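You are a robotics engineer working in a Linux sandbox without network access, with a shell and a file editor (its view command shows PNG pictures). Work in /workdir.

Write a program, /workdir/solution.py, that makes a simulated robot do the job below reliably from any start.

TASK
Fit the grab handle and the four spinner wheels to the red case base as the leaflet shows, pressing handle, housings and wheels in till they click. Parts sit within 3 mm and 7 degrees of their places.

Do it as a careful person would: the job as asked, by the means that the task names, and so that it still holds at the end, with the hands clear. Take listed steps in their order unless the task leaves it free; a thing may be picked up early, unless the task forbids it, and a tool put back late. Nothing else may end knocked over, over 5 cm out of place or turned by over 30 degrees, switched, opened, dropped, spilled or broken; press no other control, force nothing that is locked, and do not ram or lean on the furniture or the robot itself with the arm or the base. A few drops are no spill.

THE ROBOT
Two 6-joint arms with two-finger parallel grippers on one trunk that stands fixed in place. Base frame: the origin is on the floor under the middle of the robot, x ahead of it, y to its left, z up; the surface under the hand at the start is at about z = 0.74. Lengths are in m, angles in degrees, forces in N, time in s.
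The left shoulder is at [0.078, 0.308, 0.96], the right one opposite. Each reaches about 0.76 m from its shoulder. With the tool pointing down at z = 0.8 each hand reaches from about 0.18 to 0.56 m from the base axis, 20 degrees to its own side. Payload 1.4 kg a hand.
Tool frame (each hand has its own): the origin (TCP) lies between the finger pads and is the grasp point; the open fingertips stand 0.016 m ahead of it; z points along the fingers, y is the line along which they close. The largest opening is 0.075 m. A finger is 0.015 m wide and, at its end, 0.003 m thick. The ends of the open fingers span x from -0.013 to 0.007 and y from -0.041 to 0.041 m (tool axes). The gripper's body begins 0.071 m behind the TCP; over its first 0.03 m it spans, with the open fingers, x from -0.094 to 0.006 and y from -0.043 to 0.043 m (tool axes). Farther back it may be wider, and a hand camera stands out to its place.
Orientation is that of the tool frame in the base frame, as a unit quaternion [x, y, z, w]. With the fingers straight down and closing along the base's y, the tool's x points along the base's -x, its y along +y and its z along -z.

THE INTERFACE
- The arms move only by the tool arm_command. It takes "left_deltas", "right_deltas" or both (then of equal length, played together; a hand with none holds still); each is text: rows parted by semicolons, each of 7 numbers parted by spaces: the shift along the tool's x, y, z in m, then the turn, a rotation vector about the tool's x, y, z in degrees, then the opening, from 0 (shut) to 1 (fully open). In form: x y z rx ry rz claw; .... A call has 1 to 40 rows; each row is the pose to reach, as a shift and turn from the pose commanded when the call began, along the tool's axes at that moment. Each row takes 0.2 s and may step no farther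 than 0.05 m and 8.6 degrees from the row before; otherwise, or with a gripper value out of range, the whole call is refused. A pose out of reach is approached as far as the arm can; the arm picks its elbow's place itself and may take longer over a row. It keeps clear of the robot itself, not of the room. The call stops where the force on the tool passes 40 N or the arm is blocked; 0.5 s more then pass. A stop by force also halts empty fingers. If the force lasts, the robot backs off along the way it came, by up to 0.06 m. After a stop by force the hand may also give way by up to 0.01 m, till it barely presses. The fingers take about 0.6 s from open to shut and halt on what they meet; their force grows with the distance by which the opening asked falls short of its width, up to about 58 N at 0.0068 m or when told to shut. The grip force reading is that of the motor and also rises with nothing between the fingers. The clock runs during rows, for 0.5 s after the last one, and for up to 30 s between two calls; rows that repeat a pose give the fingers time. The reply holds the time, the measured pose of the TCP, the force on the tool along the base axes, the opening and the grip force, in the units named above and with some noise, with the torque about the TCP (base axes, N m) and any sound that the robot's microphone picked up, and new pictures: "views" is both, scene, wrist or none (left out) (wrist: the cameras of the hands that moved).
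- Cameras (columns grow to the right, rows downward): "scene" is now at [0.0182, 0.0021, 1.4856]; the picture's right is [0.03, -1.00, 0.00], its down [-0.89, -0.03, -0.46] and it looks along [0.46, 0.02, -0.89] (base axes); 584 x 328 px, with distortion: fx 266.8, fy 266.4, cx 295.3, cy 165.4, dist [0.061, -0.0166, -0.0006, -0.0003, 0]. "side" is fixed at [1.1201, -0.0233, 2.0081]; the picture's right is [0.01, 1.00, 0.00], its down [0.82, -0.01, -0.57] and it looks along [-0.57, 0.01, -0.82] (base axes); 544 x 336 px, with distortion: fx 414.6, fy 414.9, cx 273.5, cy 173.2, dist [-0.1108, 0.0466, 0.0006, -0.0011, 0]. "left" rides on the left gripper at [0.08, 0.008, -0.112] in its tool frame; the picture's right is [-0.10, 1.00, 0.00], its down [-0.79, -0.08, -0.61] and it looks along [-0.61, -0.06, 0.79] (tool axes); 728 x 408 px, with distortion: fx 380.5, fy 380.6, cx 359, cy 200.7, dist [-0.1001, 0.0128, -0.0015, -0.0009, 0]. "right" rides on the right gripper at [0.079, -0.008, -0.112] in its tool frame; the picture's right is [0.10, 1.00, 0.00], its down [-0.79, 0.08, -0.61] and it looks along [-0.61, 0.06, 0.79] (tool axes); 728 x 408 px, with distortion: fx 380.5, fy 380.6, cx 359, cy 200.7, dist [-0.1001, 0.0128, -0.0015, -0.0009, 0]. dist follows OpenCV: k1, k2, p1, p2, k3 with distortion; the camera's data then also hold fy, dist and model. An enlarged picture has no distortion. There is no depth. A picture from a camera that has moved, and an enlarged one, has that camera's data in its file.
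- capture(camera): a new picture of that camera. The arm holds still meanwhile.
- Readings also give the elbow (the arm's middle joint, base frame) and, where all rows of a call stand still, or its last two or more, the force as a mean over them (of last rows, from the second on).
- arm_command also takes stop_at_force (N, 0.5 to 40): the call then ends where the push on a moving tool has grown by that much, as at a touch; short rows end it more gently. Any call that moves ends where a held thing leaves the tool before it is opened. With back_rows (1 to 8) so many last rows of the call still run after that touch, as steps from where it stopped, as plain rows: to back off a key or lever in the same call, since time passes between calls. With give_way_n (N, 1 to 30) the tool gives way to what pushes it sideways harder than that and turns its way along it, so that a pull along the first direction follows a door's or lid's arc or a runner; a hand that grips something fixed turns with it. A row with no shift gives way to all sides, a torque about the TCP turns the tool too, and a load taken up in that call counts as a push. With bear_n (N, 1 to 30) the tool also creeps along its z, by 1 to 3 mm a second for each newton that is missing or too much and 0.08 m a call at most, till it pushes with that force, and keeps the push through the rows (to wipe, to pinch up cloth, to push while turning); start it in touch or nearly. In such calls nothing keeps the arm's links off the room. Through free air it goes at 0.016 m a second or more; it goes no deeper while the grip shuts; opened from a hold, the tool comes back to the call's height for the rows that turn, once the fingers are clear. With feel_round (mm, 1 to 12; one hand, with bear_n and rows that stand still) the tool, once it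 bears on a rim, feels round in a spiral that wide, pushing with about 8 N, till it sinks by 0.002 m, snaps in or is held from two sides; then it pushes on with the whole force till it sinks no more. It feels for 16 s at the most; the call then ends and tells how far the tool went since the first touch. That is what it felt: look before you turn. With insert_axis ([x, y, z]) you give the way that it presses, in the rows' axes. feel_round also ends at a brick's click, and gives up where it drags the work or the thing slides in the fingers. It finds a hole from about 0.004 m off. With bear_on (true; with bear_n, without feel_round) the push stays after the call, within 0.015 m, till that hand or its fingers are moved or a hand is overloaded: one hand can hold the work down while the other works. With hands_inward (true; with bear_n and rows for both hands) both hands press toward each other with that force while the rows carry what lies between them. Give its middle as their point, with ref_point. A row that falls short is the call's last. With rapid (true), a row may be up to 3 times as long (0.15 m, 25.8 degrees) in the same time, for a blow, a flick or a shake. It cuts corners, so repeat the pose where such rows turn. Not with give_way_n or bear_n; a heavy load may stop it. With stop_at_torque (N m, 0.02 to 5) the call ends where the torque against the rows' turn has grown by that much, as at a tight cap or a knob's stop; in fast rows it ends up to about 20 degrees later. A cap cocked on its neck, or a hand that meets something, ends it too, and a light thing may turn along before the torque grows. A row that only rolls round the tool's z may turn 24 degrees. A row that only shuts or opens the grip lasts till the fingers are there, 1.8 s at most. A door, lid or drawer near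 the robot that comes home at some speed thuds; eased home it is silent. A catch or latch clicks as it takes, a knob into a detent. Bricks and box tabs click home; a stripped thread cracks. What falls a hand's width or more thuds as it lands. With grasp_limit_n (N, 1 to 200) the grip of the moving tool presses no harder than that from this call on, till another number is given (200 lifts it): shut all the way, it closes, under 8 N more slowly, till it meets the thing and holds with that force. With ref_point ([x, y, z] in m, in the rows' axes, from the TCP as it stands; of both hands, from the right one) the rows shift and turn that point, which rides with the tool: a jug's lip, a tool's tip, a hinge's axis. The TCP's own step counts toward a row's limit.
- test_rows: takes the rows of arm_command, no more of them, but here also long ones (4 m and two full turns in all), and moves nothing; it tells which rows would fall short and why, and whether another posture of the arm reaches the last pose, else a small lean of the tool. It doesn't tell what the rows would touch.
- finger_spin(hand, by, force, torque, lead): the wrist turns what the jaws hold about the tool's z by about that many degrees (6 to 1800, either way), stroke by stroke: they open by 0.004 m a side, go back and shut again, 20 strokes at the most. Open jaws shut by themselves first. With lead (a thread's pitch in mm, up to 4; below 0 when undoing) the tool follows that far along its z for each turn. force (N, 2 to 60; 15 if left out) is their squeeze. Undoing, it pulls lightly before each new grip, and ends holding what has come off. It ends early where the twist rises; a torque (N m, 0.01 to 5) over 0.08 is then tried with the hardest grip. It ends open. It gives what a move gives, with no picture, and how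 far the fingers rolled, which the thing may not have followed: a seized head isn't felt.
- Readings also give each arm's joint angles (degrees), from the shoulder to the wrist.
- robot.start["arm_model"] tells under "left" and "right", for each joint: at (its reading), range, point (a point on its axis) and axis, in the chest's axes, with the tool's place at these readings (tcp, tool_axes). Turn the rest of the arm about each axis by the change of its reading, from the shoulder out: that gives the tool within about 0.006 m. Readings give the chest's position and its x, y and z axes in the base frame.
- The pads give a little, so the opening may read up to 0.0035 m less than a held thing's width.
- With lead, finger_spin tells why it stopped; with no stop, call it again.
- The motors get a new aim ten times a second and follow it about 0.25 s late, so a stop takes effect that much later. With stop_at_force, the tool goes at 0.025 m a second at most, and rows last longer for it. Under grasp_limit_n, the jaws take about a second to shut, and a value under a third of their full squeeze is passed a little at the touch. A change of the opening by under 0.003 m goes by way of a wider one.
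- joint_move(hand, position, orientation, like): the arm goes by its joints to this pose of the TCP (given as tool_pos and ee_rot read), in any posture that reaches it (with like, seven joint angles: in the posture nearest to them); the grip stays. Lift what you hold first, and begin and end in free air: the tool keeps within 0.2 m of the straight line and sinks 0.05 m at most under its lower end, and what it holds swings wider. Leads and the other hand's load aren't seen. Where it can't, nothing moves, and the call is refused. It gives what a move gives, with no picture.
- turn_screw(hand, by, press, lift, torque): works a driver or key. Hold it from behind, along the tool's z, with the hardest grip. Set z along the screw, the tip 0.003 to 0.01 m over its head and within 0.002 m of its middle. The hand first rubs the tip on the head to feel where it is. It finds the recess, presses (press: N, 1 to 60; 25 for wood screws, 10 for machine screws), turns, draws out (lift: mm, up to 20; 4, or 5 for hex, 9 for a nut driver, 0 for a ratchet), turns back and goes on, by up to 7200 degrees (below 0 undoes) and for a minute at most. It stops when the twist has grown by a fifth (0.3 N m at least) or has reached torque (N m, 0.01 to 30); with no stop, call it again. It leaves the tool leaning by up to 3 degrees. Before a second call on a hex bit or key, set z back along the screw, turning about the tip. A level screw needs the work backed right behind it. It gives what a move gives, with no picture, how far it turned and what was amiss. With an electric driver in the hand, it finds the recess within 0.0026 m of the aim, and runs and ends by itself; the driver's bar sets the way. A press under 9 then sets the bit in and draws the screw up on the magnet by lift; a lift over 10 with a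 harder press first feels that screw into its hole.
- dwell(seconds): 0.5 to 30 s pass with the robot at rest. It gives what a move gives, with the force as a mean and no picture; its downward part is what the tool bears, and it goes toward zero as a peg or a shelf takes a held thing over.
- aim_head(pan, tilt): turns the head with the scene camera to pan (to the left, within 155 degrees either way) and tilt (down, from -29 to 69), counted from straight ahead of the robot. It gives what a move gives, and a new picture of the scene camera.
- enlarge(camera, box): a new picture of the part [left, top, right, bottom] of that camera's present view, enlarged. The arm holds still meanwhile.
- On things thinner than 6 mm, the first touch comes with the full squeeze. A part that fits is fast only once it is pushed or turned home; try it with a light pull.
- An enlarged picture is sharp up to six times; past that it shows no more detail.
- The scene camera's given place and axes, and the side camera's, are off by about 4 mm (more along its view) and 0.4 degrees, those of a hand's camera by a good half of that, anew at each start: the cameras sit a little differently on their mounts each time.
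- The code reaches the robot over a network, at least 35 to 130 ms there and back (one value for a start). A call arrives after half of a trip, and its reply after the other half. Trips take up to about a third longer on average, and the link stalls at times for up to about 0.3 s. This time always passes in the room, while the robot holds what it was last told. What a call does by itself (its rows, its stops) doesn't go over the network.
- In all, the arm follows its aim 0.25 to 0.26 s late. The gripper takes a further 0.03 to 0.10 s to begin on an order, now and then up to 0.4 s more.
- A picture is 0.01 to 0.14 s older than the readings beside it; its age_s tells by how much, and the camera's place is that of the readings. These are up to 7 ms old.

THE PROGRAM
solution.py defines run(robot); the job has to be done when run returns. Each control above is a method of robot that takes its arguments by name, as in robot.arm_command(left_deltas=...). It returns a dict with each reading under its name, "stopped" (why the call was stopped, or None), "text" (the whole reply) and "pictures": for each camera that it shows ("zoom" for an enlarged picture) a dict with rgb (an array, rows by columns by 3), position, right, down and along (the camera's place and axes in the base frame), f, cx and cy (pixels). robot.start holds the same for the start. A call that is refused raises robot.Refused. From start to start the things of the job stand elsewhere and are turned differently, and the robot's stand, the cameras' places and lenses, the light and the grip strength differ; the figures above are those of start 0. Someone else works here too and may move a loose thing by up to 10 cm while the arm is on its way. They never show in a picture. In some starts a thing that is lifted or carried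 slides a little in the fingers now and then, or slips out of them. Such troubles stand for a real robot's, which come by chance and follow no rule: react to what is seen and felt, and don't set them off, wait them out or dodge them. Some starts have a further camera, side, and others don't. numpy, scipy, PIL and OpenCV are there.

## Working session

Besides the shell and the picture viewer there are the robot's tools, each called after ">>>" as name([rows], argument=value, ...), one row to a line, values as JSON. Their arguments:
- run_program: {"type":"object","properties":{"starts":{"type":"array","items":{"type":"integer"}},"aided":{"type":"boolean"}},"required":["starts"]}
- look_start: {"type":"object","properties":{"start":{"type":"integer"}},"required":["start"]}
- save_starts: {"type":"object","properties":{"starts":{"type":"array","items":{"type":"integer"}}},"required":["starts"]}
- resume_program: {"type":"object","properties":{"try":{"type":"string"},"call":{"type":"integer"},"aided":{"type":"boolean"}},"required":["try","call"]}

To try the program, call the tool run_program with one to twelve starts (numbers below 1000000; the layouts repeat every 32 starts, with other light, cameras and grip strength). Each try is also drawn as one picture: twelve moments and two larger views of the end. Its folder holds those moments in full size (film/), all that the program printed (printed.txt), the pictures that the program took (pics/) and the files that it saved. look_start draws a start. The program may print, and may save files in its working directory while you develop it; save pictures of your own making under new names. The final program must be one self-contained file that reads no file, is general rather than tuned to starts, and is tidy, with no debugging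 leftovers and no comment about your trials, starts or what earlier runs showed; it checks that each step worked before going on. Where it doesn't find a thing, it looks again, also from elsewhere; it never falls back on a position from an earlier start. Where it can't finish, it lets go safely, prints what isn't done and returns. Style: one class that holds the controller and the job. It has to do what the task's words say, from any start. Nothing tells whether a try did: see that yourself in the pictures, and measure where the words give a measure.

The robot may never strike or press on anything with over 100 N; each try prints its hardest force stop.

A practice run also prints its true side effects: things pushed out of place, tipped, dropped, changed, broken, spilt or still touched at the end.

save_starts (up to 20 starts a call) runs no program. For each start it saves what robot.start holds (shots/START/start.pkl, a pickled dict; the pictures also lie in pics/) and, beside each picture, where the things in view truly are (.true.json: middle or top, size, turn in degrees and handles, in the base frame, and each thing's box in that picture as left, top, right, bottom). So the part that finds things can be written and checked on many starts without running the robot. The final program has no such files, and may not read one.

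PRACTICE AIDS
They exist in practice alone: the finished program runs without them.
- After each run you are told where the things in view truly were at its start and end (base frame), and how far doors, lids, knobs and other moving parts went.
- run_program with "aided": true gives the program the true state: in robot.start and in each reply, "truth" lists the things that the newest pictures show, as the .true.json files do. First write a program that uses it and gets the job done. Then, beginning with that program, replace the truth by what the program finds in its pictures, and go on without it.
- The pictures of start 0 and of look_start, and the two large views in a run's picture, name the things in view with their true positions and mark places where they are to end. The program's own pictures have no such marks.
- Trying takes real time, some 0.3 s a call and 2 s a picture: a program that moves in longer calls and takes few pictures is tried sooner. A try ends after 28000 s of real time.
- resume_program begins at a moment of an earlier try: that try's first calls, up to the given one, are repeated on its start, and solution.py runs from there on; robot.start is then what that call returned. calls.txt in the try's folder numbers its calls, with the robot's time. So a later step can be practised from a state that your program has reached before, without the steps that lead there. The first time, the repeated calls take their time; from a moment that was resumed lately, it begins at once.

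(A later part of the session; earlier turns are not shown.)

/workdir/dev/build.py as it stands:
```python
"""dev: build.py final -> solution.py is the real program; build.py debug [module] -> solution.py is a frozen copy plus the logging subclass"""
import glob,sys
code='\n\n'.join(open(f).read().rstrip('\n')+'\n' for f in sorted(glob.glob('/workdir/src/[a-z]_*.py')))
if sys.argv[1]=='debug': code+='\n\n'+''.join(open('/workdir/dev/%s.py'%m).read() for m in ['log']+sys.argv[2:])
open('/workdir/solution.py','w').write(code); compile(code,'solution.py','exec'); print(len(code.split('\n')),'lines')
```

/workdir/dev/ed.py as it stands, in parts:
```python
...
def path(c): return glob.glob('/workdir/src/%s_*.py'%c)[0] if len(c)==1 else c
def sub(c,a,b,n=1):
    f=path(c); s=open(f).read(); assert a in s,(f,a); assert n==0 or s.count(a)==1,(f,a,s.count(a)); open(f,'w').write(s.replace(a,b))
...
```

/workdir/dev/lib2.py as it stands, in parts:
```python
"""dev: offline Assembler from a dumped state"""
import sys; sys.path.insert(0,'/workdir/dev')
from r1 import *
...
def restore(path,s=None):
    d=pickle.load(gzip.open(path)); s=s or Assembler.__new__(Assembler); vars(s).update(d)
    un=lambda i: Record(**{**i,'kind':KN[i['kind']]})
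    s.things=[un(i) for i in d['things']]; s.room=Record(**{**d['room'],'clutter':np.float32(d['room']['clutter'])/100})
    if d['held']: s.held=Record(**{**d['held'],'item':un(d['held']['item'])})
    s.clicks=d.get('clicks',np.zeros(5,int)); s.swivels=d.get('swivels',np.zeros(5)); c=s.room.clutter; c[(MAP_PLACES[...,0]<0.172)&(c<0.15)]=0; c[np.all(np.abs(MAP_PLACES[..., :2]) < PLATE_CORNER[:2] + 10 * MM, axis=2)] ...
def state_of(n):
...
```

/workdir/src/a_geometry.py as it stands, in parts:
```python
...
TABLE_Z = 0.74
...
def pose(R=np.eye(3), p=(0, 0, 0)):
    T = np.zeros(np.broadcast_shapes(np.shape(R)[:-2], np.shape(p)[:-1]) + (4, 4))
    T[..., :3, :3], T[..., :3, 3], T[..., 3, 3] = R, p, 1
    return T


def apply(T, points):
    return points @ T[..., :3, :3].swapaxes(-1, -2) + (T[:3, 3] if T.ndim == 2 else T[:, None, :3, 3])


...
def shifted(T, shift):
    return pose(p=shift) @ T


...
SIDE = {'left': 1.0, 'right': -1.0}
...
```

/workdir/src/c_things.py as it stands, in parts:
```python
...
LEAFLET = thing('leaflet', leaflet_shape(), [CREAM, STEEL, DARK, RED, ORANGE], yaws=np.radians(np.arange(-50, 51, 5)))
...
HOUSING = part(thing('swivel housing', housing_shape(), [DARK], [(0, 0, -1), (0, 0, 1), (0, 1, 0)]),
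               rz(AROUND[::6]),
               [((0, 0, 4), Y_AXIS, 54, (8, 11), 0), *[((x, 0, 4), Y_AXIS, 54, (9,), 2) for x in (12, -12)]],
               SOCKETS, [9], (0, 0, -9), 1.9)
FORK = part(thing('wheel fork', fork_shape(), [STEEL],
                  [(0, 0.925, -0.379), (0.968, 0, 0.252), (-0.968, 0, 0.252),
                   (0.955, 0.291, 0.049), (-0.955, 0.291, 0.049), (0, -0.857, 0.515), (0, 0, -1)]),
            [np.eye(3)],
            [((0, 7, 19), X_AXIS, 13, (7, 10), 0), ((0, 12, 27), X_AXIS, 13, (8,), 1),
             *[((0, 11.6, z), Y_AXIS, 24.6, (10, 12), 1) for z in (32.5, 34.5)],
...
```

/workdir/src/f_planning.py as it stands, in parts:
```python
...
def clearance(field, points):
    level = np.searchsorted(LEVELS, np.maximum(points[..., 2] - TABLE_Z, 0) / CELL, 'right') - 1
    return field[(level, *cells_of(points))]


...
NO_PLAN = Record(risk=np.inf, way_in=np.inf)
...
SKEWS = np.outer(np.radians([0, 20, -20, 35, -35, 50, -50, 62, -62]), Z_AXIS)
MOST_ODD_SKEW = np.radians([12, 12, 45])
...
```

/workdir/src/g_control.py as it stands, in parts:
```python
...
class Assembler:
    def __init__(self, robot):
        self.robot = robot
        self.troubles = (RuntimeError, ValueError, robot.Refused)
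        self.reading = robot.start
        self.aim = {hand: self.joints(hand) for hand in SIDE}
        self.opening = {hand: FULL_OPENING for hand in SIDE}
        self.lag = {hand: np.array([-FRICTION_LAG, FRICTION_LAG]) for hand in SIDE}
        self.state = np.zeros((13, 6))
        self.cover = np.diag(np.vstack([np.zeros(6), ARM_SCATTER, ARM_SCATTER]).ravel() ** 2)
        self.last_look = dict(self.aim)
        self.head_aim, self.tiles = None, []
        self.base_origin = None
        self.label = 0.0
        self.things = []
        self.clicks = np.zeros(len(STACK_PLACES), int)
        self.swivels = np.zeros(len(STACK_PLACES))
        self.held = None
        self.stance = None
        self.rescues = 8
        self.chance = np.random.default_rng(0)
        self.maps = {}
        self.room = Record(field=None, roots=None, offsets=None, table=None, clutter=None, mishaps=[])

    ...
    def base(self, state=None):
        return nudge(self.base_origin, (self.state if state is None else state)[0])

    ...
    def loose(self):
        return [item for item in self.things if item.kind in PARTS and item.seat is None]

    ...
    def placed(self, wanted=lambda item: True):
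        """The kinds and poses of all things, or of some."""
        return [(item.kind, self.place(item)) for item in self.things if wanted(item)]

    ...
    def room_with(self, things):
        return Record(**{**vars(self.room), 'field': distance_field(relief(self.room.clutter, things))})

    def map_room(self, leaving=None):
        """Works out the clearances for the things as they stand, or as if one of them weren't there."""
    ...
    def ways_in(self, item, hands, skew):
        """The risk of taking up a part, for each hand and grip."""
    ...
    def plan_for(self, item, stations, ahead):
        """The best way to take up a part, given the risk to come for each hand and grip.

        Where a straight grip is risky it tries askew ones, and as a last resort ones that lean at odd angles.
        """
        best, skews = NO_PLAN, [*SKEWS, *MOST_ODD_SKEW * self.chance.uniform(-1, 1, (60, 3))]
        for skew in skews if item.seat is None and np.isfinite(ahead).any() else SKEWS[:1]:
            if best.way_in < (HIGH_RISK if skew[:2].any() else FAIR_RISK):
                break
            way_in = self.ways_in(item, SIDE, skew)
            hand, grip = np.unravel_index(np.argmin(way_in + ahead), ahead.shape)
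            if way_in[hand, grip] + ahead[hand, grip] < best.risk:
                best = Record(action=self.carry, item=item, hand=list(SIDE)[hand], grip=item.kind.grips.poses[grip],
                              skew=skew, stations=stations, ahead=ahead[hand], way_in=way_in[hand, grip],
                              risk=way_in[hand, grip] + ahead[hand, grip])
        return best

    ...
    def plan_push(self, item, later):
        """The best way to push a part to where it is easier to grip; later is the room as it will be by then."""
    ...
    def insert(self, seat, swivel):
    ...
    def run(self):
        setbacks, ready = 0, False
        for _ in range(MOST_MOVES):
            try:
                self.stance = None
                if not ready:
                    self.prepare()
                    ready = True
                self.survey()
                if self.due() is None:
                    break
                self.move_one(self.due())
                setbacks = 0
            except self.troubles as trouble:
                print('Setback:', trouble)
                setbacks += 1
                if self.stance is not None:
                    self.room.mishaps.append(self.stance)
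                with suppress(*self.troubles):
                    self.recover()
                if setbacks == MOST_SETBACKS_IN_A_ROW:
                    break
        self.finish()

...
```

```bash
cd /workdir && cat > /tmp/e4.py <<'EOF'
import sys; sys.path.insert(0,'/workdir/dev')
from ed import *
sub('g','''        Where a straight grip is risky it tries askew ones, and as a last resort ones that lean at odd angles.
        """
        best, skews = NO_PLAN, [*SKEWS, *MOST_ODD_SKEW * self.chance.uniform(-1, 1, (60, 3))]
        for skew in skews if item.seat is None and np.isfinite(ahead).any() else SKEWS[:1]:
''','''        Where a straight grip is risky it tries askew ones, and after setbacks also ones that lean at odd angles.
        """
        best, odd_skews = NO_PLAN, MOST_ODD_SKEW * self.chance.uniform(-1, 1, (50 * min(self.setbacks, 3), 3))
        for skew in [*SKEWS, *odd_skews] if item.seat is None and np.isfinite(ahead).any() else SKEWS[:1]:
''')
sub('g',"        self.rescues = 8\n","        self.rescues = 8\n        self.setbacks = 0\n")
sub('g',"        setbacks, ready = 0, False\n","        ready = False\n")
sub('g',"                setbacks = 0\n","                self.setbacks = 0\n")
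sub('g',"                setbacks += 1\n","                self.setbacks += 1\n")
sub('g',"if setbacks == MOST","if self.setbacks == MOST")
sub('/workdir/dev/lib2.py',"s.rescues=d.get('rescues',8);","s.rescues=d.get('rescues',8); s.setbacks=d.get('setbacks',0);")
EOF
python3 /tmp/e4.py; awk 'length>120' src/*.py; sed -n '/def plan_for/,/return best/p' src/g_control.py; cat > dev/q11.py <<'EOF'
"""Monte Carlo: is there a way to get at a part that lies anywhere?"""
from lib2 import *
import time
rng=np.random.default_rng(int(sys.argv[1])); t0=time.time(); n=0; bad=[]
runs=sorted(glob.glob('/workdir/runs/03[25]_start*'))
while time.time()-t0<float(sys.argv[2]):
    run=runs[rng.integers(len(runs))]; states=sorted(glob.glob(run+'/state*.pk')); p=states[1]; s=restore(p)
    if s.held: continue
    for _ in range(6):
        items=s.loose(); item=items[rng.integers(len(items))]; k=item.kind; old=item.pose
        room=Record(**vars(s.map_room(leaving=item)))
        for _ in range(500):
            side=1 if k in (HOUSING,FORK) else -1
            spot=np.array([rng.uniform(0.195,0.745),s.base()[1,3]+side*rng.uniform(-0.1,0.5),TABLE_Z])
            T=shifted(k.rests[rng.choice(len(k.rests[:5])) if k is FORK else 0,rng.integers(24)],spot)
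            if clearance(room.field,apply(T,k.points[::10])).min()>0.012 and np.hypot(spot[0]-0.06,abs(spot[1])-0.3)<0.70 and abs(spot[1])<0.62: break
        item.pose=T; n+=1
        best=lambda skews: min((s.ways_in(item,SIDE,v)+k.grips.risks).min() for v in skews)
        r0=best(SKEWS[:1])
        if r0>25:
            r1=best(SKEWS); r2=best(MOST_ODD_SKEW*rng.uniform(-1,1,(100,3))) if r1>30 else np.nan
            r3=s.plan_push(item,s.room_with(s.placed(lambda o:o is not item))).risk if r1>30 else np.nan
            if r1>30:
                lf=[i for i in s.things if i.kind is LEAFLET]
                print(run[-11:],k.name,spot[:2],'base',s.base()[:2,3],'leaf',lf[0].pose[:2,3] if lf else '','straight %.0f skew %.0f odd %.0f push %.0f'%(r0,r1,r2,r3),flush=True)
        item.pose=old
print('tried',n)
EOF
cd dev; (timeout 570 python3 q11.py 1 480 > /tmp/o1.txt & timeout 570 python3 q11.py 2 480 > /tmp/o2.txt; wait); cat /tmp/o1.txt /tmp/o2.txt | cut -c1-200
```

```text
    def plan_for(self, item, stations, ahead):
        """The best way to take up a part, given the risk to come for each hand and grip.

        Where a straight grip is risky it tries askew ones, and after setbacks also ones that lean at odd angles.
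        """
        best, odd_skews = NO_PLAN, MOST_ODD_SKEW * self.chance.uniform(-1, 1, (50 * min(self.setbacks, 3), 3))
        for skew in [*SKEWS, *odd_skews] if item.seat is None and np.isfinite(ahead).any() else SKEWS[:1]:
            if best.way_in < (HIGH_RISK if skew[:2].any() else FAIR_RISK):
                break
            way_in = self.ways_in(item, SIDE, skew)
            hand, grip = np.unravel_index(np.argmin(way_in + ahead), ahead.shape)
            if way_in[hand, grip] + ahead[hand, grip] < best.risk:
                best = Record(action=self.carry, item=item, hand=list(SIDE)[hand], grip=item.kind.grips.poses[grip],
                              skew=skew, stations=stations, ahead=ahead[hand], way_in=way_in[hand, grip],
                              risk=way_in[hand, grip] + ahead[hand, grip])
        return best
032_start50 swivel housing [0.72 0.49] base [0.51 0.11] leaf [0.74 0.16] straight inf skew inf odd 23 push 15
032_start84 wheel fork [0.74 0.34] base [0.36 0.02] leaf [0.6  0.06] straight inf skew inf odd inf push inf
035_start31 wheel fork [ 0.24 -0.1 ] base [ 0.39 -0.03] leaf [ 0.65 -0.03] straight inf skew inf odd 28 push 10
032_start50 swivel housing [0.71 0.09] base [0.51 0.11] leaf [0.74 0.16] straight inf skew inf odd inf push inf
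035_start25 swivel housing [0.74 0.35] base [ 0.47 -0.02] leaf [0.63 0.02] straight inf skew inf odd 35 push 21
032_start80 swivel housing [0.74 0.23] base [ 0.51 -0.07] leaf [ 0.72 -0.12] straight inf skew inf odd inf push inf
035_start59 wheel fork [0.72 0.39] base [0.39 0.12] leaf [0.61 0.11] straight inf skew inf odd 27 push inf
035_start63 wheel fork [0.25 0.1 ] base [ 0.4  -0.01] leaf [ 0.65 -0.01] straight inf skew inf odd 28 push 18
032_start73 swivel housing [0.74 0.45] base [0.44 0.11] leaf [0.68 0.16] straight inf skew inf odd 24 push inf
035_start31 swivel housing [0.74 0.45] base [ 0.39 -0.03] leaf [ 0.65 -0.03] straight inf skew inf odd 23 push 20
032_start84 swivel housing [0.74 0.36] base [0.36 0.02] leaf [0.6  0.06] straight inf skew inf odd 22 push inf
035_start58 wheel fork [0.74 0.45] base [ 0.41 -0.02] leaf [ 0.62 -0.01] straight inf skew inf odd 27 push 23
035_start63 wheel fork [0.24 0.03] base [ 0.4  -0.01] leaf [ 0.65 -0.01] straight inf skew inf odd 25 push 16
035_start58 wheel fork [0.74 0.24] base [ 0.41 -0.02] leaf [ 0.62 -0.01] straight inf skew inf odd 27 push 34
032_start51 wheel fork [0.74 0.39] base [0.51 0.1 ] leaf [0.71 0.14] straight inf skew inf odd 19 push 19
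032_start80 swivel housing [0.74 0.38] base [ 0.51 -0.07] leaf [ 0.72 -0.12] straight inf skew inf odd 29 push 23
032_start73 wheel fork [0.26 0.06] base [0.44 0.11] leaf [0.68 0.16] straight inf skew 36 odd 25 push 9
035_start25 grab handle [ 0.74 -0.43] base [ 0.47 -0.02] leaf [0.63 0.02] straight inf skew inf odd inf push inf
032_start80 swivel housing [0.74 0.38] base [ 0.51 -0.07] leaf [ 0.72 -0.12] straight inf skew inf odd 27 push inf
tried 990
035_start59 swivel housing [0.73 0.43] base [0.39 0.12] leaf [0.61 0.11] straight inf skew inf odd 31 push inf
035_start59 swivel housing [0.72 0.41] base [0.39 0.12] leaf [0.61 0.11] straight inf skew inf odd 34 push inf
032_start84 grab handle [ 0.73 -0.31] base [0.36 0.02] leaf [0.6  0.06] straight inf skew inf odd 19 push inf
035_start63 grab handle [ 0.71 -0.48] base [ 0.4  -0.01] leaf [ 0.65 -0.01] straight inf skew inf odd 18 push 35
032_start50 wheel fork [0.71 0.16] base [0.51 0.11] leaf [0.74 0.16] straight inf skew inf odd 34 push inf
035_start60 swivel housing [0.74 0.41] base [ 0.44 -0.03] leaf [0.66 0.06] straight inf skew inf odd 21 push inf
032_start50 wheel fork [0.7  0.15] base [0.51 0.11] leaf [0.74 0.16] straight inf skew inf odd 41 push inf
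035_start63 wheel fork [ 0.23 -0.1 ] base [ 0.4  -0.01] leaf [ 0.65 -0.01] straight inf skew inf odd 17 push 9
035_start63 swivel housing [0.74 0.26] base [ 0.4  -0.01] leaf [ 0.65 -0.01] straight inf skew inf odd 25 push 34
032_start80 swivel housing [0.74 0.4 ] base [ 0.51 -0.07] leaf [ 0.72 -0.12] straight inf skew inf odd 29 push 23
032_start73 wheel fork [0.73 0.47] base [0.44 0.11] leaf [0.68 0.16] straight inf skew inf odd 30 push 17
032_start80 swivel housing [0.73 0.24] base [ 0.51 -0.07] leaf [ 0.72 -0.12] straight inf skew inf odd 24 push inf
035_start59 swivel housing [0.71 0.41] base [0.39 0.12] leaf [0.61 0.11] straight inf skew 30 odd 26 push inf
035_start25 swivel housing [0.74 0.44] base [ 0.47 -0.02] leaf [0.63 0.02] straight inf skew inf odd 38 push 14
035_start31 wheel fork [0.73 0.23] base [ 0.39 -0.03] leaf [ 0.65 -0.03] straight inf skew inf odd inf push inf
032_start84 swivel housing [0.71 0.33] base [0.36 0.02] leaf [0.6  0.06] straight inf skew inf odd 23 push inf
tried 1038
```

```bash
cd /workdir && cat > dev/forceodd.py <<'EOF'

SKEWS=SKEWS[:1]
_pf=Assembler.plan_for
def plan_for(s,*a):
    keep=s.setbacks; s.setbacks=2
    try: return _pf(s,*a)
    finally: s.setbacks=keep
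Assembler.plan_for=plan_for
EOF
python3 dev/build.py debug forceodd; rm -rf runs/0[01]*/pics runs/02[0-5]*/pics 2>/dev/null; du -sh runs
```

```text
2213 lines
6.2G	runs
```

>>> run_program(starts=[26,58,29,50,52,15,25,31])

```text
start 26: the program ran to its end; ended at 835 s after 631 calls; force stops 0; side effects: none; picture: runs/036_start26/film.png
truly, at the start (base frame, m): red case base middle [0.405, -0.02, 0.767], turned -90.0 degrees; wheel fork middle [0.444, 0.181, 0.755], turned 149.0 degrees; wheel fork middle [0.58, 0.085, 0.754], turned -85.0 degrees; wheel fork middle [0.735, 0.246, 0.754], turned -138.0 degrees; wheel fork middle [0.533, 0.031, 0.754], turned 33.0 degrees; swivel housing middle [0.255, 0.081, 0.754], turned -105.0 degrees; twin wheel middle [0.251, -0.104, 0.765], turned -110.0 degrees; swivel housing middle [0.517, 0.395, 0.754], turned 178.0 degrees; twin wheel middle [0.503, -0.452, 0.765], turned -78.0 degrees; swivel housing middle [0.29, 0.397, 0.754], turned 136.0 degrees; twin wheel middle [0.313, -0.402, 0.765], turned -37.0 degrees; swivel housing middle [0.348, 0.254, 0.754], turned 25.0 degrees; twin wheel middle [0.387, -0.377, 0.768], turned 177.0 degrees; grab handle middle [0.292, -0.262, 0.758], turned 135.0 degrees; fork stand middle [0.509, 0.259, 0.752], turned -86.0 degrees; wheel stand middle [0.474, -0.32, 0.745], turned -83.0 degrees
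truly, at the end (base frame, m): red case base middle [0.403, -0.018, 0.766], turned -89.0 degrees; wheel fork middle [0.35, 0.093, 0.823], turned -89.0 degrees; wheel fork middle [0.463, 0.095, 0.823], turned -89.0 degrees; wheel fork middle [0.352, -0.131, 0.823], turned -89.0 degrees; wheel fork middle [0.466, -0.129, 0.823], turned -89.0 degrees; swivel housing middle [0.462, -0.13, 0.798], turned -179.0 degrees; twin wheel middle [0.472, 0.095, 0.844], turned -89.0 degrees; swivel housing middle [0.345, 0.093, 0.798], turned -89.0 degrees; twin wheel middle [0.361, -0.131, 0.844], turned -89.0 degrees; swivel housing middle [0.348, -0.131, 0.798], turned 91.0 degrees; twin wheel middle [0.474, -0.129, 0.844], turned -89.0 degrees; swivel housing middle [0.459, 0.094, 0.798], turned 0.0 degrees; twin wheel middle [0.358, 0.093, 0.844], turned 91.0 degrees; grab handle middle [0.403, -0.018, 0.803], turned -89.0 degrees
All parts are fitted.

start 58: the program ran to its end; ended at 987 s after 731 calls; force stops 0; side effects: none; picture: runs/036_start58/film.png
truly, at the start (base frame, m): red case base middle [0.405, -0.02, 0.767], turned -90.0 degrees; wheel fork middle [0.444, 0.181, 0.755], turned 149.0 degrees; wheel fork middle [0.58, 0.085, 0.754], turned -85.0 degrees; wheel fork middle [0.735, 0.246, 0.754], turned -138.0 degrees; wheel fork middle [0.533, 0.031, 0.754], turned 33.0 degrees; swivel housing middle [0.255, 0.081, 0.754], turned -105.0 degrees; twin wheel middle [0.251, -0.104, 0.765], turned -110.0 degrees; swivel housing middle [0.517, 0.395, 0.754], turned 178.0 degrees; twin wheel middle [0.503, -0.452, 0.765], turned -78.0 degrees; swivel housing middle [0.29, 0.397, 0.754], turned 136.0 degrees; twin wheel middle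 [0.313, -0.402, 0.765], turned -37.0 degrees; swivel housing middle [0.348, 0.254, 0.754], turned 25.0 degrees; twin wheel middle [0.387, -0.377, 0.768], turned 177.0 degrees; grab handle middle [0.292, -0.262, 0.758], turned 135.0 degrees; fork stand middle [0.509, 0.259, 0.752], turned -86.0 degrees; wheel stand middle [0.474, -0.32, 0.745], turned -83.0 degrees
truly, at the end (base frame, m): red case base middle [0.404, -0.019, 0.766], turned -90.0 degrees; wheel fork middle [0.465, 0.092, 0.823], turned -91.0 degrees; wheel fork middle [0.464, -0.131, 0.823], turned -91.0 degrees; wheel fork middle [0.352, 0.094, 0.823], turned -90.0 degrees; wheel fork middle [0.35, -0.131, 0.823], turned -90.0 degrees; swivel housing middle [0.46, -0.132, 0.798], turned 180.0 degrees; twin wheel middle [0.36, 0.094, 0.844], turned -90.0 degrees; swivel housing middle [0.461, 0.092, 0.798], turned 0.0 degrees; twin wheel middle [0.474, 0.092, 0.844], turned -91.0 degrees; swivel housing middle [0.346, -0.131, 0.798], turned 90.0 degrees; twin wheel middle [0.473, -0.131, 0.844], turned 89.0 degrees; swivel housing middle [0.347, 0.093, 0.798], turned 90.0 degrees; twin wheel middle [0.359, -0.131, 0.844], turned 90.0 degrees; grab handle middle [0.404, -0.019, 0.803], turned -90.0 degrees
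Setback: no room to grip the wheel fork
All parts are fitted.

start 29: the program ran to its end; ended at 947 s after 744 calls; force stops 0; side effects: none; picture: runs/036_start29/film.png
truly, at the start (base frame, m): red case base middle [0.318, 0.012, 0.767], turned -86.0 degrees; wheel fork middle [0.375, 0.465, 0.754], turned 119.0 degrees; wheel fork middle [0.46, 0.136, 0.754], turned 112.0 degrees; wheel fork middle [0.539, 0.303, 0.754], turned 150.0 degrees; wheel fork middle [0.204, 0.354, 0.754], turned 153.0 degrees; swivel housing middle [0.226, 0.247, 0.754], turned 14.0 degrees; twin wheel middle [0.564, -0.276, 0.765], turned 65.0 degrees; swivel housing middle [0.313, 0.478, 0.754], turned 141.0 degrees; twin wheel middle [0.341, -0.421, 0.765], turned -129.0 degrees; swivel housing middle [0.336, 0.231, 0.754], turned -93.0 degrees; twin wheel middle [0.271, -0.21, 0.765], turned 153.0 degrees; swivel housing middle [0.322, 0.344, 0.754], turned -78.0 degrees; twin wheel middle [0.293, -0.308, 0.765], turned -144.0 degrees; grab handle middle [0.197, -0.267, 0.758], turned 77.0 degrees; wheel stand middle [0.425, -0.25, 0.745], turned -90.0 degrees; fork stand middle [0.45, 0.305, 0.752], turned -90.0 degrees
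truly, at the end (base frame, m): red case base middle [0.318, 0.013, 0.766], turned -86.0 degrees; wheel fork middle [0.386, -0.095, 0.823], turned -87.0 degrees; wheel fork middle [0.372, 0.129, 0.823], turned -87.0 degrees; wheel fork middle [0.273, -0.103, 0.823], turned -87.0 degrees; wheel fork middle [0.258, 0.122, 0.823], turned -86.0 degrees; swivel housing middle [0.254, 0.121, 0.798], turned 4.0 degrees; twin wheel middle [0.38, 0.129, 0.844], turned 93.0 degrees; swivel housing middle [0.268, -0.102, 0.798], turned 94.0 degrees; twin wheel middle [0.395, -0.095, 0.844], turned -86.0 degrees; swivel housing middle [0.368, 0.128, 0.798], turned -177.0 degrees; twin wheel middle [0.281, -0.102, 0.844], turned 93.0 degrees; swivel housing middle [0.382, -0.095, 0.798], turned 94.0 degrees; twin wheel middle [0.267, 0.122, 0.844], turned -86.0 degrees; grab handle middle [0.318, 0.013, 0.803], turned -86.0 degrees
Setback: the twin wheel isn't where it was
Setback: the twin wheel slid in the fingers
Setback: the right arm stopped: out of reach
All parts are fitted.

start 50: the program ran to its end; ended at 1162 s after 892 calls; force stops 0; side effects: none; picture: runs/036_start50/film.png
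truly, at the start (base frame, m): red case base middle [0.497, 0.111, 0.767], turned -176.0 degrees; wheel fork middle [0.58, 0.504, 0.754], turned -162.0 degrees; wheel fork middle [0.579, 0.294, 0.754], turned -65.0 degrees; wheel fork middle [0.35, 0.324, 0.753], turned 158.0 degrees; wheel fork middle [0.329, 0.264, 0.754], turned 176.0 degrees; swivel housing middle [0.462, 0.285, 0.754], turned 89.0 degrees; twin wheel middle [0.73, -0.128, 0.765], turned -36.0 degrees; swivel housing middle [0.365, 0.374, 0.754], turned -100.0 degrees; twin wheel middle [0.641, -0.325, 0.765], turned 71.0 degrees; swivel housing middle [0.472, 0.406, 0.754], turned -64.0 degrees; twin wheel middle [0.454, -0.194, 0.765], turned 110.0 degrees; swivel housing middle [0.504, 0.535, 0.754], turned -180.0 degrees; twin wheel middle [0.734, -0.252, 0.765], turned -123.0 degrees; grab handle middle [0.378, -0.079, 0.758], turned 125.0 degrees; wheel stand middle [0.575, -0.15, 0.745], turned -90.0 degrees; fork stand middle [0.6, 0.405, 0.752], turned -90.0 degrees
truly, at the end (base frame, m): red case base middle [0.49, 0.11, 0.766], turned -178.0 degrees; wheel fork middle [0.6, 0.166, 0.823], turned -179.0 degrees; wheel fork middle [0.381, 0.044, 0.823], turned -178.0 degrees; wheel fork middle [0.604, 0.052, 0.823], turned -179.0 degrees; wheel fork middle [0.376, 0.159, 0.823], turned -179.0 degrees; swivel housing middle [0.6, 0.171, 0.798], turned 92.0 degrees; twin wheel middle [0.6, 0.157, 0.844], turned 2.0 degrees; swivel housing middle [0.38, 0.049, 0.798], turned -178.0 degrees; twin wheel middle [0.604, 0.044, 0.844], turned 2.0 degrees; swivel housing middle [0.604, 0.057, 0.798], turned 2.0 degrees; twin wheel middle [0.381, 0.036, 0.844], turned -178.0 degrees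; swivel housing middle [0.376, 0.163, 0.798], turned 2.0 degrees; twin wheel middle [0.377, 0.15, 0.844], turned -178.0 degrees; grab handle middle [0.49, 0.11, 0.803], turned -178.0 degrees
Setback: missed the wheel fork
Setback: no room to grip the wheel fork
Setback: missed the wheel fork
All parts are fitted.

start 52: the program ran to its end; ended at 1160 s after 871 calls; force stops 0; side effects: none; picture: runs/036_start52/film.png
truly, at the start (base frame, m): red case base middle [0.359, 0.021, 0.767], turned -88.0 degrees; wheel fork middle [0.427, 0.213, 0.754], turned -123.0 degrees; wheel fork middle [0.571, 0.357, 0.754], turned 44.0 degrees; wheel fork middle [0.531, 0.109, 0.754], turned -123.0 degrees; wheel fork middle [0.225, 0.056, 0.754], turned -140.0 degrees; swivel housing middle [0.41, 0.456, 0.754], turned 117.0 degrees; twin wheel middle [0.637, -0.204, 0.765], turned -129.0 degrees; swivel housing middle [0.247, 0.265, 0.754], turned -178.0 degrees; twin wheel middle [0.539, -0.39, 0.765], turned -60.0 degrees; swivel housing middle [0.331, 0.282, 0.754], turned -60.0 degrees; twin wheel middle [0.42, -0.411, 0.765], turned 162.0 degrees; swivel housing middle [0.303, 0.455, 0.754], turned 49.0 degrees; twin wheel middle [0.209, -0.089, 0.765], turned 67.0 degrees; grab handle middle [0.274, -0.343, 0.758], turned -3.0 degrees; fork stand middle [0.46, 0.306, 0.752], turned -83.0 degrees; wheel stand middle [0.425, -0.25, 0.745], turned -90.0 degrees
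truly, at the end (base frame, m): red case base middle [0.36, 0.028, 0.766], turned -89.0 degrees; wheel fork middle [0.424, -0.083, 0.823], turned -89.0 degrees; wheel fork middle [0.42, 0.141, 0.823], turned -89.0 degrees; wheel fork middle [0.309, -0.085, 0.823], turned -89.0 degrees; wheel fork middle [0.306, 0.139, 0.823], turned -89.0 degrees; swivel housing middle [0.419, -0.083, 0.798], turned 91.0 degrees; twin wheel middle [0.315, 0.14, 0.844], turned -89.0 degrees; swivel housing middle [0.305, -0.085, 0.798], turned -179.0 degrees; twin wheel middle [0.432, -0.083, 0.844], turned -89.0 degrees; swivel housing middle [0.416, 0.141, 0.798], turned 1.0 degrees; twin wheel middle [0.318, -0.085, 0.844], turned 91.0 degrees; swivel housing middle [0.302, 0.139, 0.798], turned 1.0 degrees; twin wheel middle [0.429, 0.141, 0.844], turned 92.0 degrees; grab handle middle [0.36, 0.028, 0.803], turned 91.0 degrees
Setback: the swivel housing isn't where it was
Setback: can't get at the wheel fork
Setback: can't get at the wheel fork
Setback: can't get at the wheel fork
Setback: the twin wheel is held up on its way in
All parts are fitted.

start 15: the program ran to its end; ended at 921 s after 742 calls; force stops 0; side effects: none; picture: runs/036_start15/film.png
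truly, at the start (base frame, m): red case base middle [0.359, 0.013, 0.767], turned 8.0 degrees; wheel fork middle [0.581, 0.457, 0.754], turned -22.0 degrees; wheel fork middle [0.406, 0.47, 0.754], turned -85.0 degrees; wheel fork middle [0.188, 0.487, 0.754], turned 21.0 degrees; wheel fork middle [0.347, 0.363, 0.754], turned -105.0 degrees; swivel housing middle [0.21, 0.215, 0.754], turned 89.0 degrees; twin wheel middle [0.236, -0.184, 0.765], turned 173.0 degrees; swivel housing middle [0.26, 0.289, 0.754], turned 170.0 degrees; twin wheel middle [0.225, -0.332, 0.765], turned -135.0 degrees; swivel housing middle [0.351, 0.183, 0.754], turned -8.0 degrees; twin wheel middle [0.296, -0.12, 0.765], turned 21.0 degrees; swivel housing middle [0.627, 0.351, 0.754], turned -53.0 degrees; twin wheel middle [0.605, -0.211, 0.765], turned -107.0 degrees; grab handle middle [0.459, -0.378, 0.758], turned -138.0 degrees; fork stand middle [0.45, 0.305, 0.752], turned -90.0 degrees; wheel stand middle [0.413, -0.216, 0.745], turned -80.0 degrees
truly, at the end (base frame, m): red case base middle [0.359, 0.014, 0.766], turned 8.0 degrees; wheel fork middle [0.255, -0.053, 0.823], turned 8.0 degrees; wheel fork middle [0.461, 0.09, 0.823], turned 8.0 degrees; wheel fork middle [0.24, 0.06, 0.823], turned 8.0 degrees; wheel fork middle [0.477, -0.023, 0.823], turned 7.0 degrees; swivel housing middle [0.24, 0.056, 0.798], turned 98.0 degrees; twin wheel middle [0.476, -0.014, 0.844], turned -173.0 degrees; swivel housing middle [0.256, -0.057, 0.798], turned 8.0 degrees; twin wheel middle [0.238, 0.068, 0.844], turned 8.0 degrees; swivel housing middle [0.462, 0.086, 0.798], turned 8.0 degrees; twin wheel middle [0.46, 0.099, 0.844], turned 8.0 degrees; swivel housing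 middle [0.477, -0.027, 0.798], turned -82.0 degrees; twin wheel middle [0.253, -0.045, 0.844], turned 8.0 degrees; grab handle middle [0.359, 0.014, 0.803], turned -172.0 degrees
Setback: the swivel housing isn't where it was
Setback: the left arm stopped: stopped in row 3 (left hand): the held thing left the tool; the commanded pose is now the measured one
All parts are fitted.

start 25: the program ran to its end; ended at 1243 s after 728 calls; force stops 0; side effects: none; picture: runs/036_start25/film.png
truly, at the start (base frame, m): red case base middle [0.469, -0.028, 0.767], turned -88.0 degrees; wheel fork middle [0.611, 0.353, 0.754], turned 89.0 degrees; wheel fork middle [0.283, 0.277, 0.753], turned -51.0 degrees; wheel fork middle [0.467, 0.363, 0.754], turned 132.0 degrees; wheel fork middle [0.591, 0.277, 0.754], turned 89.0 degrees; swivel housing middle [0.386, 0.217, 0.754], turned -14.0 degrees; twin wheel middle [0.313, -0.139, 0.765], turned 61.0 degrees; swivel housing middle [0.254, 0.205, 0.754], turned -17.0 degrees; twin wheel middle [0.261, -0.367, 0.765], turned -8.0 degrees; swivel housing middle [0.276, 0.114, 0.754], turned 72.0 degrees; twin wheel middle [0.603, -0.425, 0.765], turned 164.0 degrees; swivel housing middle [0.396, 0.398, 0.754], turned -177.0 degrees; twin wheel middle [0.257, 0.011, 0.765], turned 93.0 degrees; grab handle middle [0.252, -0.258, 0.758], turned 87.0 degrees; wheel stand middle [0.475, -0.3, 0.745], turned -90.0 degrees; fork stand middle [0.5, 0.255, 0.752], turned -90.0 degrees
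truly, at the end (base frame, m): red case base middle [0.469, -0.028, 0.767], turned -88.0 degrees; wheel fork middle [0.611, 0.353, 0.754], turned 89.0 degrees; wheel fork middle [0.283, 0.277, 0.753], turned -51.0 degrees; wheel fork middle [0.467, 0.363, 0.754], turned 132.0 degrees; wheel fork middle [0.591, 0.277, 0.754], turned 89.0 degrees; swivel housing middle [0.386, 0.217, 0.754], turned -14.0 degrees; twin wheel middle [0.313, -0.139, 0.765], turned 61.0 degrees; swivel housing middle [0.254, 0.205, 0.754], turned -17.0 degrees; twin wheel middle [0.261, -0.367, 0.765], turned -8.0 degrees; swivel housing middle [0.276, 0.114, 0.754], turned 72.0 degrees; twin wheel middle [0.603, -0.425, 0.765], turned 164.0 degrees; swivel housing middle [0.396, 0.398, 0.754], turned -177.0 degrees; twin wheel middle [0.257, 0.011, 0.765], turned 93.0 degrees; grab handle middle [0.507, -0.725, 0.748], turned -94.0 degrees
Setback: the grab handle isn't where it was
Setback: the grab handle isn't where it was
Setback: no grab handle is in sight and within reach
Setback: no grab handle is in sight and within reach
Setback: no grab handle is in sight and within reach
Setback: no grab handle is in sight and within reach
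Setback: no grab handle is in sight and within reach
Setback: no grab handle is in sight and within reach
Setback: no grab handle is in sight and within reach
Setback: no grab handle is in sight and within reach
Setback: no grab handle is in sight and within reach
Setback: no grab handle is in sight and within reach
Setback: no grab handle is in sight and within reach
Setback: no grab handle is in sight and within reach
Setback: the right arm stopped: out of reach
Not fitted: 1 x grab handle, 4 x swivel housing, 4 x wheel fork, 4 x twin wheel

start 31: the program ran to its end; ended at 809 s after 673 calls; force stops 0; side effects: none; picture: runs/036_start31/film.png
truly, at the start (base frame, m): red case base middle [0.389, -0.017, 0.767], turned -91.0 degrees; wheel fork middle [0.449, 0.364, 0.754], turned 146.0 degrees; wheel fork middle [0.459, 0.198, 0.775], turned -32.0 degrees; wheel fork middle [0.411, 0.405, 0.754], turned -59.0 degrees; wheel fork middle [0.597, 0.332, 0.753], turned 91.0 degrees; swivel housing middle [0.287, 0.217, 0.754], turned 109.0 degrees; twin wheel middle [0.431, -0.279, 0.771], turned -177.0 degrees; swivel housing middle [0.286, 0.371, 0.754], turned -35.0 degrees; twin wheel middle [0.325, -0.224, 0.765], turned 122.0 degrees; swivel housing middle [0.375, 0.206, 0.754], turned -91.0 degrees; twin wheel middle [0.533, -0.431, 0.765], turned -34.0 degrees; swivel housing middle [0.634, 0.304, 0.754], turned -48.0 degrees; twin wheel middle [0.445, -0.425, 0.765], turned -161.0 degrees; grab handle middle [0.332, -0.373, 0.758], turned 72.0 degrees; wheel stand middle [0.493, -0.288, 0.745], turned -94.0 degrees; fork stand middle [0.494, 0.254, 0.752], turned -77.0 degrees
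truly, at the end (base frame, m): red case base middle [0.388, -0.018, 0.766], turned -91.0 degrees; wheel fork middle [0.338, 0.095, 0.823], turned -91.0 degrees; wheel fork middle [0.452, 0.093, 0.823], turned -91.0 degrees; wheel fork middle [0.448, -0.131, 0.823], turned -91.0 degrees; wheel fork middle [0.334, -0.13, 0.823], turned -91.0 degrees; swivel housing middle [0.333, 0.095, 0.798], turned 179.0 degrees; twin wheel middle [0.46, 0.093, 0.844], turned -91.0 degrees; swivel housing middle [0.447, 0.093, 0.798], turned -91.0 degrees; twin wheel middle [0.456, -0.131, 0.844], turned 89.0 degrees; swivel housing middle [0.329, -0.129, 0.798], turned -91.0 degrees; twin wheel middle [0.342, -0.13, 0.844], turned 89.0 degrees; swivel housing middle [0.443, -0.131, 0.798], turned -1.0 degrees; twin wheel middle [0.346, 0.095, 0.844], turned -91.0 degrees; grab handle middle [0.388, -0.018, 0.803], turned 89.0 degrees
Setback: can't make out the swivel housing in the hand
All parts are fitted.
```

```bash
cd /workdir && python3 dev/brief.py 036 2>&1 | cut -c1-1000; sed -n 1,90p runs/036_start25/log.txt | cut -c1-240
```

```text
036_start15 | har r0 w22 >15 ok | hol r3 w54 >14 ok | hol r3 w54 >15 ok | hol r5 !!139 the swivel housing isn't where it was | hol r5 w54 >46 ok | hol (0.21,0.23) r10 w54 >15 ok | fol r6 w13 >hou44 | for r1 w13 >31 ok | fol r8 w13 >hou59 | fol r2 w24 >14 ok | fol r8 w13 >hou58 !!376 the left arm stopped: stopped in row 3 (left hand): the held thing lef | fol (0.58,0.46) r11 w13 >tab36 | for r6 w13 >hou45 | for sk99 r0 w13 ok | fol (0.39,0.19) r19 w24 >tab15 | fol (0.33,0.18) r10 w24 >hou58 | for r0 w13 >14 ok | whr r1 w38 >31 ok | whl r2 w38 >12 ok | whr r1 w38 >0 ok | whr r0 w38 >14 ok END clock 921 real 1105 cpu 184 

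036_start25 | har r1 !!36 the grab handle isn't where it was | har (0.33,-0.26) r21 w12 >tab77 | har (0.51,-0.50) r21 w12 >tab76 {HEARD thud call 91} | har (0.34,0.08) r42 !!140 the grab handle isn't where it was !!194 no grab handle is in sight and within reach !!242 no grab handle is in sight and within reach !!280 no grab handle is in sight and within reach !!330 no grab handle is in sight and within reach !!374 no grab handle is in sight and within reach !!420 no grab handle is in sight and within reach !!472 no grab handle is in sight and within reach !!520 no grab handle is in sight and within reach !!572 no grab handle is in sight and within reach !!618 no grab handle is in sight and within reach !!668 no grab handle is in sight and within reach !!714 no grab handle is in sight and within reach !!723 the right arm stopped: out of reach END clock 1243 real 1138 cpu 230 

036_start26 | Rfol r3 w29 >tab27 | Rfol r6 w29 >tab23 | har r1 w22 >15 ok | hol r3 w54 >15 ok | hol r3 w54 >15 ok | hor r1 w54 >15 ok | hol r1 w54 >0 ok | fol r1 w13 >44 ok | fol r4 w13 >44 ok | fol r6 w13 >hou62 | fol r0 w13 >1 ok | fol sk-12,-7,40 (0.72,0.25) r34 w29 >tab46 | fol r2 w13 >30 ok | whr r0 w38 >13 ok | whr r1 w38 >1 ok | whl r4 w50 >15 ok | whr r1 w38 >29 ok END clock 834 real 1119 cpu 246 

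036_start29 | har sk9,9,-41 (0.20,-0.28) r18 w22 >tab45 | har r0 w22 >15 ok | hol r3 w54 >0 ok | hol r3 w54 >15 ok | hol r3 w54 >13 ok | hol r6 w54 >30 ok | fol r5 w13 >hou31 | for sk99 r0 w13 ok | fol r6 w13 >hou54 | fol r0 w13 >0 ok | fol r5 w13 >hou29 | fol r0 w13 >15 ok | fol (0.21,0.36) r11 w29 >tab26 | fol r4 w13 >hou45 | fol r0 w13 >0 ok | whr r0 !!507 the twin wheel isn't where it was | whr r0 w38 >11 ok | whr r1 w38 >41 !!573 the twin wheel slid in the fingers >2 ok | whr r2 w38 >26 !!667 the right arm stopped: out of reach {AUDIT lost [] gained [] [ 0. 0. 10.6 0. 0. ]} | whl sk99 r2 w38 ok | whr r4 w38 >30 ok END clock 947 real 1201 cpu 212 

036_start31 | har r0 w22 >15 ok | hol r2 w54 >1 ok | hol r2 w54 >0 ok | hol r4 w54 >15 ok | hol (0.64,0.30) r13 w54 >tab30 | hor r7 w54 >tab30 !!216 can't make out the swivel housing in the hand >tab30 | hor r3 w54 >0 ok | fol r0 w13 >15 ok | fol r7 w13 >hou60 | for sk99 r0 w13 ok | fol r4 w13 >hou30 | fol sk99 r0 w13 ok | fol (0.60,0.32) r18 w10 >tab12 | for r8 w24 >59 ok | whr r0 w38 >11 ok | whr r1 w38 >46 ok | whr r0 w38 >2 ok | whr r0 w38 >27 ok END clock 809 real 917 cpu 151 

036_start50 | hal r0 w22 >14 ok | hol r4 w54 >30 ok | hol r5 w54 >46 ok | hol r2 w54 >1 ok | hol r3 w54 >15 ok | fol r8 w13 >62 ok | fol (0.58,0.29) r10 w13 >tab22 | fol r7 w13 >44 ok | fol (0.58,0.52) r16 w29 >tab28 | fol r8 w13 >hou46 | fol sk99 r3 w24 ok | fol sk7,9,-23 (0.37,0.32) r19 w24 !!437 missed the wheel fork | fol sk9,8,-42 (0.37,0.29) r19 w24 >tab33 | fol sk6,5,-40 (0.49,0.48) r20 !!477 no room to grip the wheel fork | fol sk6,11,-31 (0.49,0.48) r23 w24 !!496 missed the wheel fork | fol (0.54,0.33) r32 w10 >tab16 | fol (0.42,0.37) r23 w10 >tab36 | fol (0.42,0.39) r12 w13 >hou46 | for r7 w24 {HEARD pop call 617} >62 ok | whr r5 w38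 >15 ok | whr r7 w50 >53 {HEARD pop call 740} | whl sk99 r5 w50 ok | whr (0.75,-0.25) r15 w50 >47 {HEARD pop call 813} | whl sk99 r0 w38 ok | whr (0.74,-0.12) r22 w50 >60 ok END clock 1161 real 1347 cpu 274 

036_start52 | Rwhr r3 w12 >tab0 | har r3 w22 >0 ok | hol r4 w54 !!104 the swivel housing isn't where it was | hol r3 w54 >0 ok | hol r4 w54 >0 ok | hol r4 w54 >30 ok | hol r2 w54 >15 ok | fol r5 w13 >hou30 | fol r0 w13 >15 ok | fol (0.43,0.22) r8 w29 >tab25 | fol r1 w13 >46 ok | fol r7 w13 >tab22 | fol r3 w13 >hou45 | for r0 w13 >1 ok | fol (0.23,0.06) r14 w13 !!493 can't get at the wheel fork | fol sk77 (0.23,0.06) r10 | for (0.23,-0.16) r11 w13 !!530 can't get at the wheel fork | for (0.23,-0.16) r17 w13 !!548 can't get at the wheel fork | for (0.23,-0.16) r11 w29 >tab29 | for r4 w13 >hou45 | fol r0 w13 >2 ok | whr r0 w38 >12 ok | whr r2 w38 >45 !!734 the twin wheel is held up on its way in >9 ok | whr r5 w38 >31 ok | whr r7 w38 >43 ok END clock 1159 real 1450 cpu 317 

036_start58 | Rfol r3 w29 >tab27 | har r0 w22 >15 ok | hor r1 w54 >15 ok | hol r3 w54 >15 ok | hol r3 w54 >15 ok | hol r3 w54 >15 ok | fol r6 w13 >hou59 | fol r0 w13 >15 ok | fol (0.55,0.02) r12 w13 >hou45 | for sk99 r0 w13 ok | fol r7 w13 >tab7 | fol r4 w13 >hou46 | for sk99 r0 w13 ok | fol sk-9,-6,38 (0.73,0.25) r25 !!463 no room to grip the wheel fork | fol sk-12,-6,32 (0.73,0.25) r36 w29 >tab48 | fol r4 w13 >hou60 | fol r0 w13 >0 ok | whr r0 w38 >16 ok | whr r1 w38 >43 ok | whl r3 w50 >15 ok | whr r0 w38 >1 ok END clock 986 real 1343 cpu 322 

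SURVEY s001 call 11 clock 9 real 40 cpu 11 (+9.8) missing [] ba0.52 le0.78 st0.67 st0.64 ho0.67 ho0.63 ho0.63 ho0.59 wh0.46 ha0.45 wh0.44 wh0.43 wh0.40 fo0.44 fo0.44 fo0.39 fo0.38
 look w002 call 13 left [-29  10  96  54  -4  10]
   fingers 0.67 n291 [ 3.5 -0.2 -5.8  0.5 -0.1  0.5]
   base 0.59 n1041 tool corr [ 6.3 11.  -4.6  0.4  0.7 -0.8]
 look w003 call 15 left [-43  26  85  53  14 -40]
   base 0.61 n966 tool corr [ 2.  -1.   1.7  0.5 -0.4  0.1]
 look w004 call 17 left [-25  30  78  59 -15  49]
   base 0.60 n953 tool corr [-2.2 -1.3  0.9  0.2  0.3  0.4]
 look w005 call 21 right [ 24   7 100  55   6 -15]
   fingers 0.68 n282 [-2.5 -1.5  1.1 -0.3 -0.2  0.1]
   base 0.62 n1039 tool corr [-8.8  8.3 -0.5 -0.9 -1.6 -0.7]
 look w006 call 23 right [ 36  20  93  52 -13  35]
   base 0.61 n992 tool corr [-0.7 -2.2  2.4  0.1  0.1  0.1]
 look w007 call 25 right [ 17  28  81  62  16 -56]
   base 0.60 n945 tool corr [-0.1 -0.2 -0.2 -0.1 -0.  -0. ]
LABEL -0.85 yaw 93
SURVEY s008 call 33 clock 55 real 75 cpu 17 (+1.2) missing [] ba0.51 le0.78 st0.67 st0.63 ho0.67 ho0.63 ho0.63 ho0.60 wh0.45 ha0.45 wh0.46 wh0.44 wh0.38 fo0.41 fo0.44 fo0.37 fo0.37
PLAN skew 0 grab handle right (0.255 -0.247 0.750) up 1 risk 0.9 tilt 31 cpu 0.2
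 look w009 call 36 right [ -4  -6 147  42  29 -92]
   part 0.01 n219 [ 0.6  2.4 -0.2 -1.1  0.5 -4.1]
   part 0.05 n293 [ 1.5  9.1  0.7  2.9 -2.5  3.5]
   part 0.04 n313 [ 3.  13.7  0.3  3.5 -2.8  3.6]
   part 0.18 n361 [ -4.1 -21.3  -0.7  21.9   3.1   0.8]
   part 0.22 n359 [ 0.9 -9.3  0.4 22.3  7.1 -1.5]
   part 0.25 n340 [-0.3 -4.4  0.8 22.6  4.7 -0.2]
   part 0.25 n336 [-6.3 -8.6  2.8 22.7  2.1  1.3]
   part 0.00 n219 [-0.  -1.   0.1  0.1 -0.  -0.3]
   part 0.04 n288 [-3.1  9.5 -1.1 -9.7 -1.2 -0.1]
   ANEW grab handle [('(0.313 -0.266 0.753)', 0.0)]
SETBACK call 36 RuntimeError: the grab handle isn't where it was 
   opening 83.1 -> 75.1 call 38
SURVEY s010 call 49 clock 78 real 103 cpu 23 (+2.3) missing [] ba0.51 le0.78 st0.67 st0.61 ho0.67 ho0.63 ho0.62 ho0.60 wh0.45 wh0.44 wh0.44 wh0.39 fo0.41 fo0.44 fo0.36 fo0.37 ha0.50
PLAN skew 0 grab handle right (0.326 -0.263 0.752) up 91 risk 21.1 tilt 14 cpu 2.8
 look w011 call 51 right [  8  15 123  47 -15  99]
   part 0.64 n364 [ 2.   1.5  2.7  1.3 -0.  -1. ]
   grip w12.0 open 26.0 tilt 15 [-2.6 -9.7 21.7]
 look w012 call 53 right [  8  21 127  36 -16 100]
   part 0.57 n423 [ 0.7  0.4  0.8 -0.4  0.  -0.3]
   trim 0.4 in 0
   trim 0.4 in 0
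   opening 0.0 -> 11.1 call 55
 look w013 call 58 right [  7  18 125  41 -16  98]
   held 0.53 n370 [-0.1  0.5 -0.2 -0.5  0.1  0.4]
STATION (0.534 -0.480 0.751) table relay onward 5.5 tilt 77 call 58
 look w014 call 60 right [-40  56 112 -54  50  69]
   held 0.51 n371 [ 0.   0.2  0.   0.2  0.1 -0.1]
   trim 0.3 in 0
   opening 19.0 -> 19.2 call 64
SURVEY s015 call 73 clock 111 real 138 cpu 29 (+2.1) missing [] ba0.51 le0.78 st0.67 st0.63 ho0.67 ho0.63 ho0.63 ho0.59 wh0.44 wh0.44 wh0.44 wh0.40 fo0.42 fo0.43 fo0.36 fo0.37 ha0.51
PLAN skew 0 grab handle right (0.508 -0.498 0.751) up 90 risk 21.2 tilt 15 cpu 1.7
 look w016 call 75 right [-22  50  68  49  -4  11]
   part 0.65 n363 [ 7.  -0.5  0.9 -1.1 -0.3 -0.4]
   grip w12.0 open 26.0 tilt 15 [-2.6 -9.7 21.7]
 look w017 call 77 right [-22  55  69  43  -5  10]
   part 0.60 n432 [-0.8 -0.4  0.1  0.1  0.   0.1]
   trim 0.7 in 0
   trim 0.7 in 0
   opening 0.0 -> 11.0 call 79
 look w018 call 82 right [-22  55  62  49  -5  10]
   held 0.62 n358 [-0.2  0.2 -0.4  0.2  0.1  0.2]
STATION (0.537 -0.480 0.751) table relay onward 5.6 tilt 76 call 82
 look w019 call 84 right [-40  56 112 -53  49  69]
   held 0.49 n362 [ 0.1 -0.   0.2 -0.1 -0.2 -0.3] | 0.50 n367 [-0. -0. -0.  0.  0.  0.] | 0.51 n369 [0.  0.  0.  0.2 0.  0. ]
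   trim 0.9 in 1
   opening 19.0 -> 18.9 call 89
   HEARD thud call 91
SURVEY s020 call 98 clock 145 real 170 cpu 36 (+2.1) missing ['grab handle'] ba0.51 le0.78 st0.67 st0.61 ho0.67 ho0.63 ho0.62 ho0.59 wh0.44 wh0.43 wh0.43 wh0.40 fo0.41 fo0.44 fo0.38 fo0.35
 look w021 call 100 left [-23  30  97  23  -8  15]
   ANEW grab handle []
 look w022 call 102 left [-29   0 123  57   0  52]
   ANEW grab handle []
 look w023 call 106 right [ 45 -22 142  59 -31  85]
   ANEW grab handle []
 look w024 call 108 right [15 43 67 42 -9 14]
   ANEW grab handle []
 look w025 call 110 right [ 32  28  91  36 -16  29]
   ANEW grab handle []
 look w026 call 112 right [  1   7 118  33 -21  37]
   ANEW grab handle []
 look w027 call 114 right [ 50  10 115  46 -12  50]
   ANEW grab handle []
 look w028 call 118 left [  8  -1 125  57   0 -31]
   ANEW grab handle []
 look w029 call 120 left [ 42  17 103  59   0 -38]
   ANEW grab handle []
 look w030 call 124 right [  9 -13 137  37 -23  46]
   ANEW grab handle []
 look w031 call 128 left [-28   4 132  17  14 -24]
   ANEW grab handle [('(0.342 0.080 0.753)', 0.0)]
SURVEY s032 call 136 clock 212 real 226 cpu 47 (+1.6) missing [] ba0.51 le0.78 st0.67 st0.61 ho0.67 ho0.63 ho0.63 ho0.60 wh0.45 wh0.44 wh0.44 wh0.39 fo0.41 fo0.45 fo0.40 fo0.36 ha0.00
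```

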